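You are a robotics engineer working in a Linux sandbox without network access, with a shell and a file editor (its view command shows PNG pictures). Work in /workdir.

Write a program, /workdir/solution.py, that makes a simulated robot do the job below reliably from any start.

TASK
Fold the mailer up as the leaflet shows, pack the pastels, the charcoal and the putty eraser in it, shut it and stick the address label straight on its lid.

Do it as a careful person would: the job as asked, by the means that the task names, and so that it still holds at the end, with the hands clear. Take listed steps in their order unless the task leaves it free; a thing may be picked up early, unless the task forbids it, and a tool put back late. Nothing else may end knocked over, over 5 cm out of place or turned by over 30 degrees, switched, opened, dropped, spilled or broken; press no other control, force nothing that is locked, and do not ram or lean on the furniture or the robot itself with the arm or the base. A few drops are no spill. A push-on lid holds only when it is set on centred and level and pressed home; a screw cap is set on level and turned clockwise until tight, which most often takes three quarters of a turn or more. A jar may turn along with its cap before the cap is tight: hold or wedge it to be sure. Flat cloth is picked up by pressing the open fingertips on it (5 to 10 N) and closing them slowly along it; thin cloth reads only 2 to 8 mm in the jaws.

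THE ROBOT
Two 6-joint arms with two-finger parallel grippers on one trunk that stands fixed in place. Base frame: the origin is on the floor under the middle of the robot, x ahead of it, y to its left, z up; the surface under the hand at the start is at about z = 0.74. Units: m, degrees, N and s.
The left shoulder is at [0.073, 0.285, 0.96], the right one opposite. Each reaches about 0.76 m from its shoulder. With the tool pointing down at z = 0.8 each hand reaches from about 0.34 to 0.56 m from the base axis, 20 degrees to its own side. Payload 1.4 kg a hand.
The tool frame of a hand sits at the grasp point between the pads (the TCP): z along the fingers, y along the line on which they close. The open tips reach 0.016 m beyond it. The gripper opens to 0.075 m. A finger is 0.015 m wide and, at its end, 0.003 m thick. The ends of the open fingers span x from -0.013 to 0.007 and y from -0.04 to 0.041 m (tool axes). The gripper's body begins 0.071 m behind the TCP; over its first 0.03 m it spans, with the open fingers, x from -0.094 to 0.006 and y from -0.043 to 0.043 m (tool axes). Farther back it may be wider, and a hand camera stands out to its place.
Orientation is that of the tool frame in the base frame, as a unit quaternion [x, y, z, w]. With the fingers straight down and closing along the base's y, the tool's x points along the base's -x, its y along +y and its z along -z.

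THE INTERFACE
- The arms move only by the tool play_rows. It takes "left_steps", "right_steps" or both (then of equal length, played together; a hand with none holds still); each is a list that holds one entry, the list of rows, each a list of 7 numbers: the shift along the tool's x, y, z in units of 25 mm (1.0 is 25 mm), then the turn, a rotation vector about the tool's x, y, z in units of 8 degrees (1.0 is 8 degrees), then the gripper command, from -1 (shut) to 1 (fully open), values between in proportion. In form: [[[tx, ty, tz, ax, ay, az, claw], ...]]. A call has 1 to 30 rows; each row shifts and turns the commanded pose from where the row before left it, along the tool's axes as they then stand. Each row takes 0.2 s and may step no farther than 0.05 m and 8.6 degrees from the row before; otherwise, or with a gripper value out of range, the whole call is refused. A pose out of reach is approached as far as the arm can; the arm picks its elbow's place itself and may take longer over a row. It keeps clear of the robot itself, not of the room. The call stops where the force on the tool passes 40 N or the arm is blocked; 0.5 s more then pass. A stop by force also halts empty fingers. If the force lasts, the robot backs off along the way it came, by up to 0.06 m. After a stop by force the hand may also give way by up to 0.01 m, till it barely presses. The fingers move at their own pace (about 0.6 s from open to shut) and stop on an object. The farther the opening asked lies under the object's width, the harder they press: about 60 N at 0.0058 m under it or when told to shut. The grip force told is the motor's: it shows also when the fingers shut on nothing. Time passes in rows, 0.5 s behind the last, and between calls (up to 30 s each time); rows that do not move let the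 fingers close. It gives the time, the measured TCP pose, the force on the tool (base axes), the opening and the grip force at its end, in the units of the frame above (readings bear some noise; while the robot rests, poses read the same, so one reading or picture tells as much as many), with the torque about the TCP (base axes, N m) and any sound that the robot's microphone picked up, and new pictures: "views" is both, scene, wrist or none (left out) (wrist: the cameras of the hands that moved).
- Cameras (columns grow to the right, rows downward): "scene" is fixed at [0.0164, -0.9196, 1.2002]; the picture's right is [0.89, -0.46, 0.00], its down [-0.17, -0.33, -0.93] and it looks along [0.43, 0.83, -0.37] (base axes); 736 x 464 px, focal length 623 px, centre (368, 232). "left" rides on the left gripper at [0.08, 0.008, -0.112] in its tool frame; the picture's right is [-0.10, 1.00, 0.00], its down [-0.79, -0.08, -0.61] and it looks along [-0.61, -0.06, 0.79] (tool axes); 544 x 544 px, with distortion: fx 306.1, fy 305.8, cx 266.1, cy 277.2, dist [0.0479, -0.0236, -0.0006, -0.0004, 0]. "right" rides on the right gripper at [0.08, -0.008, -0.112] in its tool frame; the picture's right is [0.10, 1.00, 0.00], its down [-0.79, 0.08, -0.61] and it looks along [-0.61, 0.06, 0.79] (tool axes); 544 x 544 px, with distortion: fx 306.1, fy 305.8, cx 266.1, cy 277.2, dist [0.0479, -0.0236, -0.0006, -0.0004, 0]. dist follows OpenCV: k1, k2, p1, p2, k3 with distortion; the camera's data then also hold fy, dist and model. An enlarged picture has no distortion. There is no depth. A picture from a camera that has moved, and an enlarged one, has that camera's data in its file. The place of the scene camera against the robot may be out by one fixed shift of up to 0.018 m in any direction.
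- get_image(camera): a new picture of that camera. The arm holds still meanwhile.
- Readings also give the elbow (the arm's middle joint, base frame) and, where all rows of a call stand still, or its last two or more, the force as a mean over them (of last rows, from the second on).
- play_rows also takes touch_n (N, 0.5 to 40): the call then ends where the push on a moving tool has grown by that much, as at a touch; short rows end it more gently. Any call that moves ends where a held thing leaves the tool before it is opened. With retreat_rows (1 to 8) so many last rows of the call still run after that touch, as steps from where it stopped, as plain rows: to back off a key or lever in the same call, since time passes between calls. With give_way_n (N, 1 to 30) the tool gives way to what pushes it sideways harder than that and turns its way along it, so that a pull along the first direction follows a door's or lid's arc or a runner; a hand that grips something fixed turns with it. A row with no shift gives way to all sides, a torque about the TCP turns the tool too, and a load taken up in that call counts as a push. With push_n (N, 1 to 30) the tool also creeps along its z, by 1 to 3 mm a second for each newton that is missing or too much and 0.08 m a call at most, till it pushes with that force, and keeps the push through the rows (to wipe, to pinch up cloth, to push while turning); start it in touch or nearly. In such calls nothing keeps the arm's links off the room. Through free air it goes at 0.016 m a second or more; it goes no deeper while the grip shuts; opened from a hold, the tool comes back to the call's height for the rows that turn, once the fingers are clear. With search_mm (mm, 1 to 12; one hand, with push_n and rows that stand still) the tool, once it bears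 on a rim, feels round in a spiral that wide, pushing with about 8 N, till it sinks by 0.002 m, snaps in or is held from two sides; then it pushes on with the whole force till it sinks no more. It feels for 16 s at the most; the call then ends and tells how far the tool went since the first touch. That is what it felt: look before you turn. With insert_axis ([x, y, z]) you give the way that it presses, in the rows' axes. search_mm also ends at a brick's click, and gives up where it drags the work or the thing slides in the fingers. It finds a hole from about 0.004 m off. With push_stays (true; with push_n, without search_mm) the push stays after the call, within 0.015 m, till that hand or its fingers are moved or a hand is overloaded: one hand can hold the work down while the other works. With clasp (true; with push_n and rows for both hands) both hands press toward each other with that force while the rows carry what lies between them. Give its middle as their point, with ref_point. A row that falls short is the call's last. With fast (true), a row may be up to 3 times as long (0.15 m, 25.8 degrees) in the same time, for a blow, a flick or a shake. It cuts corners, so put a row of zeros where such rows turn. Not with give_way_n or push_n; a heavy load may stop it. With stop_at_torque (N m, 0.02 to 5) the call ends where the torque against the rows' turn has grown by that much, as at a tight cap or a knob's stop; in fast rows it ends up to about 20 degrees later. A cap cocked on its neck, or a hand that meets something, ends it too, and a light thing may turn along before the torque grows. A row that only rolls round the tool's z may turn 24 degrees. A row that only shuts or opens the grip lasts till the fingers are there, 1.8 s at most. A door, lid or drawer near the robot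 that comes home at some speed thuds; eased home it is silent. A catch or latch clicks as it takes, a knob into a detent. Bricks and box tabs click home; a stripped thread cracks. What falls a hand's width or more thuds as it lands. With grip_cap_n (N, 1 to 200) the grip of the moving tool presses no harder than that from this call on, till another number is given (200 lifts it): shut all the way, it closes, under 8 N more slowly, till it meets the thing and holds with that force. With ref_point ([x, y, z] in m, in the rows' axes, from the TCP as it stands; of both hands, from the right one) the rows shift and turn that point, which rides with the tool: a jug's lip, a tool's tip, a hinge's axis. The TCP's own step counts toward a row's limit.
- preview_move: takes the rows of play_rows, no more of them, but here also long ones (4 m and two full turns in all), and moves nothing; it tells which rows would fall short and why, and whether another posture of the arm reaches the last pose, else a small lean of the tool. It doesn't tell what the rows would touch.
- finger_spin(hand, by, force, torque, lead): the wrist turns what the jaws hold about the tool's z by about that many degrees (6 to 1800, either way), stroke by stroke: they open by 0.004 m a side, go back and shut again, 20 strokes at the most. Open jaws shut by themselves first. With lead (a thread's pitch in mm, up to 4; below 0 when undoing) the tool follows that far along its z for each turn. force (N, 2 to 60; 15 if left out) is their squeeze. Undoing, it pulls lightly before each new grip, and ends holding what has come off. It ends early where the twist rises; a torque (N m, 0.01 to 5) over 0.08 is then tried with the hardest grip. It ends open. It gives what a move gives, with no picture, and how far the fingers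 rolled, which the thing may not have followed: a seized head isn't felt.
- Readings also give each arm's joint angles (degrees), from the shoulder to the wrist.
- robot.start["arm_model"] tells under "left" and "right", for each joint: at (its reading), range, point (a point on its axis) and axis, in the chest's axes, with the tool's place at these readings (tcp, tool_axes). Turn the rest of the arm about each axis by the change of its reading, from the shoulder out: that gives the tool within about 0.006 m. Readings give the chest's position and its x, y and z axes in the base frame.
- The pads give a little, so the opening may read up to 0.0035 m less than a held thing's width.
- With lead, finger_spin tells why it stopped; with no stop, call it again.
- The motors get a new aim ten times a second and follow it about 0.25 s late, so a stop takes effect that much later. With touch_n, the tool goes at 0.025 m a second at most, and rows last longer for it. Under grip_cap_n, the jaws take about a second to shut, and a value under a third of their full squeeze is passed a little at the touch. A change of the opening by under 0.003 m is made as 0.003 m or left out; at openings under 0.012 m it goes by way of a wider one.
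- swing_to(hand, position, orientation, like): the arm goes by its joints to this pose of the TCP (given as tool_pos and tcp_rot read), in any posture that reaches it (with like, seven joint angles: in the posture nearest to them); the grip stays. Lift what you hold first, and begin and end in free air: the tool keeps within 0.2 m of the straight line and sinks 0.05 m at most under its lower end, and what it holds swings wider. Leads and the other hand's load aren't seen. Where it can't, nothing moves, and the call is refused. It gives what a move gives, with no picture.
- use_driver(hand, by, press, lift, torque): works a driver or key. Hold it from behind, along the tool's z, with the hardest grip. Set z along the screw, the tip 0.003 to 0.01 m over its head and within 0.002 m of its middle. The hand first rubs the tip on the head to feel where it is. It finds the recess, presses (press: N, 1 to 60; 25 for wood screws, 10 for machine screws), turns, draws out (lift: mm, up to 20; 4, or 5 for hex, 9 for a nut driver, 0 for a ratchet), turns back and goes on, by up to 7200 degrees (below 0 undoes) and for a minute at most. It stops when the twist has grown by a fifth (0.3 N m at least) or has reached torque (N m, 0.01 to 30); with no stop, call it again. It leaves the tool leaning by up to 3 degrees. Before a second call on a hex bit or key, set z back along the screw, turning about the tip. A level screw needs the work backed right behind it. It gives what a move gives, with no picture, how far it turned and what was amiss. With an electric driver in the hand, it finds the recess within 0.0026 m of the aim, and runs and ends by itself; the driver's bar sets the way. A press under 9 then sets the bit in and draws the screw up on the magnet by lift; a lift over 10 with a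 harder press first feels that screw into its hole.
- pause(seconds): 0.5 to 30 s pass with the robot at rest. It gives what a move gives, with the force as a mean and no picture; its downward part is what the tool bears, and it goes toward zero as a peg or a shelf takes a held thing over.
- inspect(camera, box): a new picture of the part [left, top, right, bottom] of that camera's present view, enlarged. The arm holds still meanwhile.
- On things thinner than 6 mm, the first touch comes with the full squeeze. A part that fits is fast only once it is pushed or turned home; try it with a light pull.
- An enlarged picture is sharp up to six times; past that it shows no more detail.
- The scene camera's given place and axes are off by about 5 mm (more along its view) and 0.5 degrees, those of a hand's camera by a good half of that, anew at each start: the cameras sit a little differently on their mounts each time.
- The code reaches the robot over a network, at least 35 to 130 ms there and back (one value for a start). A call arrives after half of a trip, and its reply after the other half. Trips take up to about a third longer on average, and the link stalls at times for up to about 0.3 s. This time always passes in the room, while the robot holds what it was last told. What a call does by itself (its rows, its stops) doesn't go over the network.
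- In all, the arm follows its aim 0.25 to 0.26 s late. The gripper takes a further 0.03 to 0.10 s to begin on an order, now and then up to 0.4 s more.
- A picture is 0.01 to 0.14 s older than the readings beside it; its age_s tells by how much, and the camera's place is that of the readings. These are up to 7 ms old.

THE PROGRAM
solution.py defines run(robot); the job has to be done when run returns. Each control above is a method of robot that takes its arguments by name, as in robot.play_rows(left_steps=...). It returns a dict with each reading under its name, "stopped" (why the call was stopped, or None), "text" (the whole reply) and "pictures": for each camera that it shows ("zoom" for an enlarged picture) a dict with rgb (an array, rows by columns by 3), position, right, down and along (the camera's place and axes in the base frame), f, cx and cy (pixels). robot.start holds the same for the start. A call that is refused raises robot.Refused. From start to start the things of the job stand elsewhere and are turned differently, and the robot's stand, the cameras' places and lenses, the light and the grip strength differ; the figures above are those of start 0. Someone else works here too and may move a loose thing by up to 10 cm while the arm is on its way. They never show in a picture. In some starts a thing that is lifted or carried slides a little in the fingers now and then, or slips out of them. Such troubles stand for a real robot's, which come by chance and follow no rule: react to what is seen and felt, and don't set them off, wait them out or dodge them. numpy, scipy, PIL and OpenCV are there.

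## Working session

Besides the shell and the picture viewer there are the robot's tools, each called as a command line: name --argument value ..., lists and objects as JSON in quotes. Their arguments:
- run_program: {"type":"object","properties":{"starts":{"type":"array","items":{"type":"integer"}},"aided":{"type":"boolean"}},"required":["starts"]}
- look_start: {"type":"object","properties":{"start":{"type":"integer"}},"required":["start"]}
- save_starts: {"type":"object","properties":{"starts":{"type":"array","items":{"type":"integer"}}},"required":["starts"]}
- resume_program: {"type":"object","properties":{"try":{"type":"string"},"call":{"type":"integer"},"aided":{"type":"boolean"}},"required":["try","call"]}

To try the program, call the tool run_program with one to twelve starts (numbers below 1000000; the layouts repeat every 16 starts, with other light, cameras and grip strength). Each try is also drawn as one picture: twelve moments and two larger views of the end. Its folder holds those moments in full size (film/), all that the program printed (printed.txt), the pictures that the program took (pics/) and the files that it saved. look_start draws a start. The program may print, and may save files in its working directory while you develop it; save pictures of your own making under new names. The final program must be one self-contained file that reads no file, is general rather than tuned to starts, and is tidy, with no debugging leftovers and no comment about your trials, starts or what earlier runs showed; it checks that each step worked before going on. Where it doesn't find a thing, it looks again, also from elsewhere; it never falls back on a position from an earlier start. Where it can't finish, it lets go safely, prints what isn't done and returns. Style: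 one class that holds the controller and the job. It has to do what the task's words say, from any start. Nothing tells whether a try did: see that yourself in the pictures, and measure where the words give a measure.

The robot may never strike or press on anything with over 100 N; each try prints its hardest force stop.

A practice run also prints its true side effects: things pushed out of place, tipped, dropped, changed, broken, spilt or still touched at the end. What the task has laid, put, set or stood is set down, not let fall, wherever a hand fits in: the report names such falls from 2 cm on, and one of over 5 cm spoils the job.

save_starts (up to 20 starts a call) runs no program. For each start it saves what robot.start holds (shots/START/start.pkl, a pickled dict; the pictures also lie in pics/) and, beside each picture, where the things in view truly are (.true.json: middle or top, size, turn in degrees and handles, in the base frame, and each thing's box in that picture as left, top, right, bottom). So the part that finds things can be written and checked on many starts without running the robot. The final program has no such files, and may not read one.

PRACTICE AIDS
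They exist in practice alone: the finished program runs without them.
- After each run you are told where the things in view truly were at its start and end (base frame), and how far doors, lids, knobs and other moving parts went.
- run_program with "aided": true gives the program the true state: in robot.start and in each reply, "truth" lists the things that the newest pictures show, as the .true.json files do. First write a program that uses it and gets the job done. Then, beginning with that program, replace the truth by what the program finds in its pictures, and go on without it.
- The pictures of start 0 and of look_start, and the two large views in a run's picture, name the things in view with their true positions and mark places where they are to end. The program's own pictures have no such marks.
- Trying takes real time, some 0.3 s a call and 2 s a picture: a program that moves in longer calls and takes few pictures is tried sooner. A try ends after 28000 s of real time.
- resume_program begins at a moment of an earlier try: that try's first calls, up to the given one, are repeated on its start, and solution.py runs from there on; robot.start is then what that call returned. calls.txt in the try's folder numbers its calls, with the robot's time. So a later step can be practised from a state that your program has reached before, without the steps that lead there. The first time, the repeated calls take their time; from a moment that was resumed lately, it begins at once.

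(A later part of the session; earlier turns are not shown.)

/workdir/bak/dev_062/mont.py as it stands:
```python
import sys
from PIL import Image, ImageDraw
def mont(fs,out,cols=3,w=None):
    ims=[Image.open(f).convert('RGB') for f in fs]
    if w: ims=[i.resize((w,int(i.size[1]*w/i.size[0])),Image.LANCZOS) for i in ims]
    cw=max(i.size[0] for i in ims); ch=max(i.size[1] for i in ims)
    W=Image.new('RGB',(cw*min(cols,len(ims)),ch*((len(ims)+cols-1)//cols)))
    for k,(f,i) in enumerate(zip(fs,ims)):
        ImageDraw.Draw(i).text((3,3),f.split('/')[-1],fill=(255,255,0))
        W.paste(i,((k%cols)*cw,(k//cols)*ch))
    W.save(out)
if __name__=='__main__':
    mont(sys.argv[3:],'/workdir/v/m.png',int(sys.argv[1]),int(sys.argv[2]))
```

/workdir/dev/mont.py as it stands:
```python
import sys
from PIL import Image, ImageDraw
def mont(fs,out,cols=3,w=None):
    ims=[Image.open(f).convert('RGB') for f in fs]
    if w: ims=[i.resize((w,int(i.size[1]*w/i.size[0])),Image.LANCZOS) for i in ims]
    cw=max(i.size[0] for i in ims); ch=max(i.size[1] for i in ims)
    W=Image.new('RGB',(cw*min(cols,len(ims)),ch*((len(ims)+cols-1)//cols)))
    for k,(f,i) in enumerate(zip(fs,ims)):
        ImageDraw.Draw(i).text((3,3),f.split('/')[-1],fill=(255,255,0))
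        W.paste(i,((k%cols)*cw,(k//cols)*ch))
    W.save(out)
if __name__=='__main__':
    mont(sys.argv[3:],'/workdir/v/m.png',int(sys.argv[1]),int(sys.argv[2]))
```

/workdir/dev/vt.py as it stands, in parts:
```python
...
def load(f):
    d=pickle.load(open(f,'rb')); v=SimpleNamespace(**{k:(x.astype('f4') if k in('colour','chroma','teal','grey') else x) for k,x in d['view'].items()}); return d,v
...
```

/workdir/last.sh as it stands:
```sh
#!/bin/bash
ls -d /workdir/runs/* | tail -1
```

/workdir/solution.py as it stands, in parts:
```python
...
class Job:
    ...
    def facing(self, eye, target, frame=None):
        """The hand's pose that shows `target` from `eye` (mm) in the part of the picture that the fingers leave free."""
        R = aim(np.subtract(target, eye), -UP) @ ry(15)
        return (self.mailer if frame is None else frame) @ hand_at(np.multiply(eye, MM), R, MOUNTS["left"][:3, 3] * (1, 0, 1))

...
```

resume_program --try "064_start13" --call 367 --aided true

```text
start 13: the program ran to its end; ended at 1027 s after 13 calls; force stops 0; side effects: kit label is still touched; picture: runs/065_start13/film.png
truly, at the start (base frame, m): mailer middle [0.376, 0.023, 0.741], turned -99.0 degrees; pastels middle [0.502, -0.299, 0.757], turned -73.0 degrees; mailer inside top [0.38, 0.023, 0.743], turned -99.0 degrees; charcoal middle [0.429, -0.317, 0.756], turned -79.0 degrees; putty eraser middle [0.369, -0.342, 0.756], turned -68.0 degrees; label middle [0.398, 0.38, 0.815], turned -90.0 degrees; mailer front wall middle [0.283, 0.038, 0.741], turned to 0.0 degrees (shut 90.0, open 0.0); mailer right inner wall middle [0.343, -0.185, 0.741], turned to 0.0 degrees (shut 90.0, open 0.0); mailer right wall top middle [0.349,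 -0.147, 0.741], turned to 0.0 degrees (shut 90.0, open 0.0); mailer left front ear middle [0.303, 0.158, 0.741], turned to -0.0 degrees (shut 90.0, open 0.0); mailer right outer wall middle [0.355, -0.109, 0.741], turned to -0.0 degrees (shut 90.0, open 0.0); mailer right front ear middle [0.265, -0.082, 0.741], turned to -0.0 degrees (shut 90.0, open 0.0); picking board middle [0.439, -0.315, 0.744], turned -76.0 degrees; mailer left outer wall middle [0.397, 0.156, 0.741], turned to -0.0 degrees (shut 90.0, open 0.0); mailer right back ear middle [0.449, -0.111, 0.741], turned to 0.0 degrees (shut 90.0, open 0.0); mailer left wall top middle [0.403, 0.194, 0.741], turned to 0.0 degrees (shut 90.0, open 0.0)
truly, at the end (base frame, m): mailer middle [0.421, 0.045, 0.786], turned -105.0 degrees; mailer inside top [0.424, 0.045, 0.789], turned -105.0 degrees; charcoal middle [0.429, -0.317, 0.756], turned -79.0 degrees; putty eraser middle [0.369, -0.342, 0.756], turned -68.0 degrees; label middle [0.405, 0.038, 0.891], turned -104.0 degrees; mailer lid middle [0.391, 0.052, 0.847], turned to 91.3 degrees (shut 90.0, open 0.0); mailer right wall top middle [0.365, -0.039, 0.847], turned to 87.9 degrees (shut 90.0, open 0.0); mailer back wall middle [0.455, 0.035, 0.845], turned to 90.9 degrees (shut 90.0, open 0.0); mailer left wall top middle [0.414, 0.144, 0.852], turned to 84.3 degrees (shut 90.0, open 0.0); mailer right lid wing middle [0.381, -0.034, 0.822], turned to 91.3 degrees (shut 90.0, open 0.0); mailer right inner wall middle [0.381, -0.039, 0.816], turned to 91.5 degrees (shut 90.0, open 0.0); mailer right outer wall middle [0.38, -0.046, 0.815], turned to 89.6 degrees (shut 90.0, open 0.0); mailer tuck flap middle [0.358, 0.062, 0.791], turned to 88.3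 degrees (shut 90.0, open 0.0); mailer front wall middle [0.355, 0.063, 0.79], turned to 89.4 degrees (shut 90.0, open 0.0); mailer left lid wing middle [0.425, 0.131, 0.826], turned to 95.6 degrees (shut 90.0, open 0.0); mailer left inner wall middle [0.429, 0.137, 0.821], turned to 95.1 degrees (shut 90.0, open 0.0)
truly, parts that move: mailer front wall turns from 90 (shut) to 0 (open) degrees: 0 at the start, 0 to 89.4 on the way, 89.4 at the end; mailer right inner wall turns from 90 (shut) to 0 (open) degrees: 0 at the start, 0 to 91.9 on the way, 91.5 at the end; mailer right wall top turns from 90 (shut) to 0 (open) degrees: 0 at the start, 0 to 87.9 on the way, 87.9 at the end; mailer left front ear turns from 90 (shut) to 0 (open) degrees: -0 at the start, -0 to -0 on the way, -0 at the end; mailer right outer wall turns from 90 (shut) to 0 (open) degrees: -0 at the start, -0 to 89.6 on the way, 89.6 at the end; mailer right front ear turns from 90 (shut) to 0 (open) degrees: -0 at the start, -0 to 89.5 on the way, 89.5 at the end; mailer left outer wall turns from 90 (shut) to 0 (open) degrees: -0 at the start, -0 to 89.6 on the way, 89.6 at the end; mailer right back ear turns from 90 (shut) to 0 (open) degrees: 0 at the start, 0 to 0 on the way, 0 at the end
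```

```bash
cd /workdir; D=$(./last.sh); cat $D/log.txt; python3 dev/mont.py 4 400 $(ls $D/pics/*right.png | tail -4)
```

```text
hang -12.0,15.0,0.0 2.000000000000002 0.48760879039764404
374 hang {'centre': [0.408, 0.035, 0.872], 'size': [0.076, 0.114, 0.0], 'yaw': -105.0, 'tilt': 55, 'foot_top_z': [0.827, 0.918]}
374 hang l p 8.2,3.0,163.5 d -0,1,-1 F 1,2,2 g0 
laid -8.1,32.0,0.0 2.000000000000002 0.5443070530891418
376 laid {'centre': [0.389, 0.042, 0.827], 'size': [0.076, 0.114, 0.0], 'yaw': -105.0, 'tilt': 1, 'foot_top_z': [0.812, 0.841]}
376 laid l p 7.6,-31.3,88.4 d 1,2,-0 F -1,1,3 g0 M(0.386,0.052,0.741,-106.0,t0) 
pulled -8.0,8.0,0.0 -0.4999999999999989 0.46588337421417236
378 pulled {'centre': [0.382, 0.044, 0.825], 'size': [0.076, 0.114, 0.0], 'yaw': -105.0, 'tilt': 3, 'foot_top_z': [0.811, 0.839]}
378 pulled l p 8.6,-38.6,87.3 d 0,2,1 F -1,3,-3 g0 M(0.379,0.055,0.742,-105.0,t0) 
peeled -16.5,-7.6,0.0 21.500000000000004 0.24512755870819092
380 peeled {'centre': [0.405, 0.038, 0.891], 'size': [0.076, 0.114, 0.0], 'yaw': -104.0, 'tilt': 87, 'foot_top_z': [0.857, 0.924]}
380 peeled l p 7.7,1.5,169.4 d 1,1,3 F 2,-0,-3 g0 M(0.423,0.045,0.787,-105.0,t29) 
```

View /workdir/v/m.png

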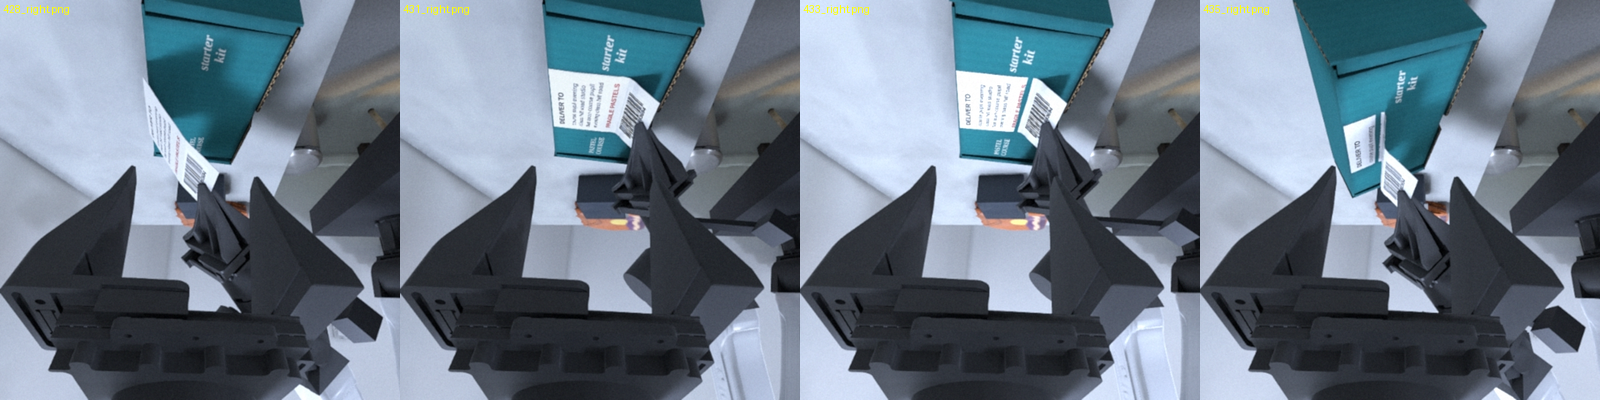

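```bash
cd /workdir
cat runs/*/log.txt | grep '^   #' | sed 's/^   # [0-9]* //; s/-\?[0-9][0-9.]*/N/g' | cut -c1-230 | sort | uniq -c | sort -rn | head -12; grep -A4 '^0 ' runs/063*/log.txt | cut -c1-250 | head -8; sed -n '/^def exp/,$p' runs/055*/solution.py;  sed -n '/^def exp/,$p' runs/059*/solution.py; cat runs/020_start{1,7}/log.txt | grep -v '#' | cut -c1-150 | tr '\n' ';' | cut -c1-1200; cat dev/lay.py | head -20; python3 -c "
import numpy as np; print(np.load('dev/poses.npy').round(3).tolist())"
```

```text
     12 play_rows  stops so far: N, the hardest at N N
     11 play_rows  right hand out of reach, approached as far as the arm can: row N (row N: the arm would meet the robot's body; short by N m and N degrees)
      8 play_rows  left hand out of reach, approached as far as the arm can: row N (row N: the arm would meet the robot's body; short by N m and N degrees)
      4 play_rows  heard: click, click
      3 pause  stops so far: N, the hardest at N N
      2 play_rows stopped in row N (left hand): the held thing left the tool; the commanded pose is now the measured one stopped in row N (left hand): the held thing left the tool; the commanded pose is now the measured one
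      2 play_rows stopped in row N (left hand): the force on the tool passed its limit at N N (the readings are from after the stop); the commanded pose is now the measured one stopped in row N (left hand): the force on the tool passed it
      2 play_rows  right hand out of reach, approached as far as the arm can: row N (row N: the arm would meet the other arm; short by N m and N degrees) | the left forearm leant on something, up to N N
      2 play_rows  right hand out of reach, approached as far as the arm can: row N (row N: the arm would meet the other arm; short by N m and N degrees)
      2 pause  the left forearm leant on something, up to N N
      1 play_rows stopped in row N (right hand): the held thing left the tool; the commanded pose is now the measured one stopped in row N (right hand): the held thing left the tool; the commanded pose is now the measured one
      1 play_rows stopped in row N (right hand): the force on the tool passed its limit at N N (the readings are from after the stop); the commanded pose is now the measured one stops so far: N, the hardest at N N | stopped in row N (righ
0 every row is in reach
1 left hand would fall short: row 12 (row 12: the arm would meet the robot's body; short by 0.005 m and 4.0 degrees; no clear posture reaches the last pose from here; it does with the tool turned by [-10.0, -2.0, -11.0] degrees about the base axes)
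390 start {'centre': [0.398, 0.38, 0.815], 'size': [0.076, 0.114, 0.0], 'yaw': -90.0, 'tilt': 0, 'foot_top_z': [0.814, 0.816]}
392 around {'centre': [0.398, 0.38, 0.815], 'size': [0.076, 0.114, 0.0], 'yaw': -90.0, 'tilt': 0, 'foot_top_z': [0.814, 0.816]}
393 snap 
def exp(robot):
    j=begin(robot,('052_start13','bear')); j.robot.truth=robot.start['truth']
    h,g='left','right'
    j.move({g:shifted(j.goal[g],-4*MM*UP)}); j.note(g,'firm')
    STEP.extend([0,0,2])
    j.side_wall(h); j.ck('rolled'); j.press_side(h); j.snap(); j.ck('side')
    if j.ang().get('topL',90)<75: return
    j.free_lid(g); j.side_view(h,back=(50,115),lid=(-40,30)); j.clamp(h); j.back_ear(g,j.side_view); j.ck('bear2')
    j.side_wall(g); j.unclamp(h); j.press_side(g); j.snap(); j.ck('tray')
def exp(robot):
    j=begin(robot,('055_start13','tray')); j.robot.truth=robot.start['truth']
    j.angles.update({k+t:90 for k in('fear','bear','outer') for t in 'LR'})
    j.home=flat_pose(0.39,0,-90); j.clamp('right'); j.side_view('left',lid=(-45,10))
    SNAP['squeezed']=((0,0.03,0.09),0.14); STEP[:]=[2]
    j.fold_wing('left'); j.side_view('left',lid=(-30,15),wingL=(0,120)); j.park('left'); j.unclamp('right'); j.ck('wing1')
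    if j.ang().get('wingL',90)<80: return
    j.clamp('left',lean=38); j.side_view('right',lid=(-30,15)); j.fold_wing('right'); j.side_view('right',lid=(-30,15),wingR=(0,120)); j.park('right'); j.ck('square')
    if j.ang().get('wingR',90)<80: return
    j.fold_tuck(); j.side_view('right',lid=(-60,10),tuck=(0,120)); j.park('right'); j.ck('tuck')
    SNAP['lowered']=((0,0,0.09),0.14); STEP[:]=[2]
    j.lower_lid(); j.ck('low')
    if j.ang().get('lid',45)<30: return
    SNAP['tuck65']=((0,0,0.07),0.12)
    j.tuck_in(); j.park('right'); j.ck('shut'); j.press_lid(); j.park('left'); j.snap((0,0,0.05),0.1); j.ck('home')
left 0 fit 0.97;left 1 fit 1.00;left 2 fit 1.00;left 3 fit 1.00;left 4 fit 0.97;right 0 fit 0.82;right 1 fit 0.00;right 2 fit 0.92;right 3 fit 1.00;right 4 fit 1.00;prior [-1.2 -0.7 -0.5  1.2 -0.8  0.5  1.1 -1.  -1.3  1.2  0.1 -1.1  1.7 -1.2  0.4  0.7 -0.2  1.4  1.2 -0.7 -0.6 -0.7  0.6 -0.6  1.1  0.3  0.3 -1.2 -0.;res [1.836 1.869 1.629 0.824 2.049 1.293 0.914 0.968 3.407];[0.395 0.117 0.74 ] -87.0993746844463 [  0.401   0.117 -87.878];CK cal call 26 t 67.0;left 0 fit 0.92;left 1 fit 0.00;left 2 fit 1.00;left 3 fit 1.00;left 4 fit 1.00;right 0 fit 0.87;right 1 fit 1.00;right 2 fit 0.94;right 3 fit 1.00;right 4 fit 1.00;prior [ 0.7 -0.4 -1.1 -0.8 -0.5 -0.2  0.5  0.1  0.5 -0.8 -0.4 -0.9  1.4 -1.5 -0.3  0.8 -0.2  0.7 -1.  -0.6 -0.8  0.8  0.3 -1.2  1.5 -0.5 -1.3  0.8  0.;res [1.24  1.368 0.651 1.475 1.402 1.211 1.379 0.986 3.197];[ 0.453 -0.071  0.74 ] -58.22148864184406 [  0.454  -0.063 -57.168];CK cal call 26 t 66.2;
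exec(open('/workdir/dev/sim.py').read())
LAY=[]
for s in range(16):
    T={}
    for f in glob.glob(f'/workdir/shots/{s}/pics/*.true.json'):
        d=json.load(open(f)); d=d if isinstance(d,list) else d['things']
        for t in d: T[t['name']]=t
    LAY.append(T)
def rect(t): return (np.array([(-1,-1),(1,-1),(1,1),(-1,1)])*t['size'][:2]/2)@rz(t['yaw'])[:2,:2].T+t['centre'][:2]
def pd(pts,sh):
    a,b=sh,np.roll(sh,-1,0); e=b-a; t=np.clip(((pts[:,None]-a)*e).sum(2)/(e*e).sum(1),0,1); d=np.linalg.norm(pts[:,None]-a-t[...,None]*e,axis=2).min(1); d[inside(sh,pts)]*=-1; return d.min()
if __name__=='__main__':
  im=np.full((4*260,4*260,3),255,'u1')
  for s,T in enumerate(LAY):
    L=np.array(T['label']['centre'][:2]); B=rect(T['picking board']) if 'picking board' in T else None
    F=L+(0.026,0)+np.array([(-1,-1),(1,-1),(1,1),(-1,1)])*(0.06,0.059); Lf=L+(0.281,-0.715)+np.array([(-1,-1),(1,-1),(1,1),(-1,1)])*(0.0965,0.21)
    o=np.array([s%4*260,s//4*260]); f=lambda p:(np.c_[130-(p[:,1]-0.0)*220,250-(p[:,0]-0.0)*280]+o).astype('i4') if 0 else (np.c_[130-p[:,1]*220,230-p[:,0]*220]+o).astype('i4')
    M=flat_pose(*POSES[s])
    for P in PANELS.values(): cv2.fillPoly(im,[f(apply(M,np.c_[P.shape,P.shape[:,0]*0]))],(0,160,160))
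    for p,c in((B,(180,120,50)),(F,(40,40,40)),(Lf,(200,200,200))):
[[0.307, -0.049, -68.116], [0.401, 0.117, -87.878], [0.336, -0.048, -61.728], [0.345, 0.098, -106.266], [0.277, 0.12, -95.356], [0.252, 0.032, -71.665], [0.304, 0.042, -72.652], [0.454, -0.063, -57.168], [0.415, 0.09, -89.86], [0.294, 0.007, -95.764], [0.3, 0.011, -94.736], [0.353, 0.055, -93.757], [0.253, 0.022, -95.526], [0.376, 0.023, -98.997], [0.439, 0.079, -70.661], [0.332, 0.062, -100.452]]
```

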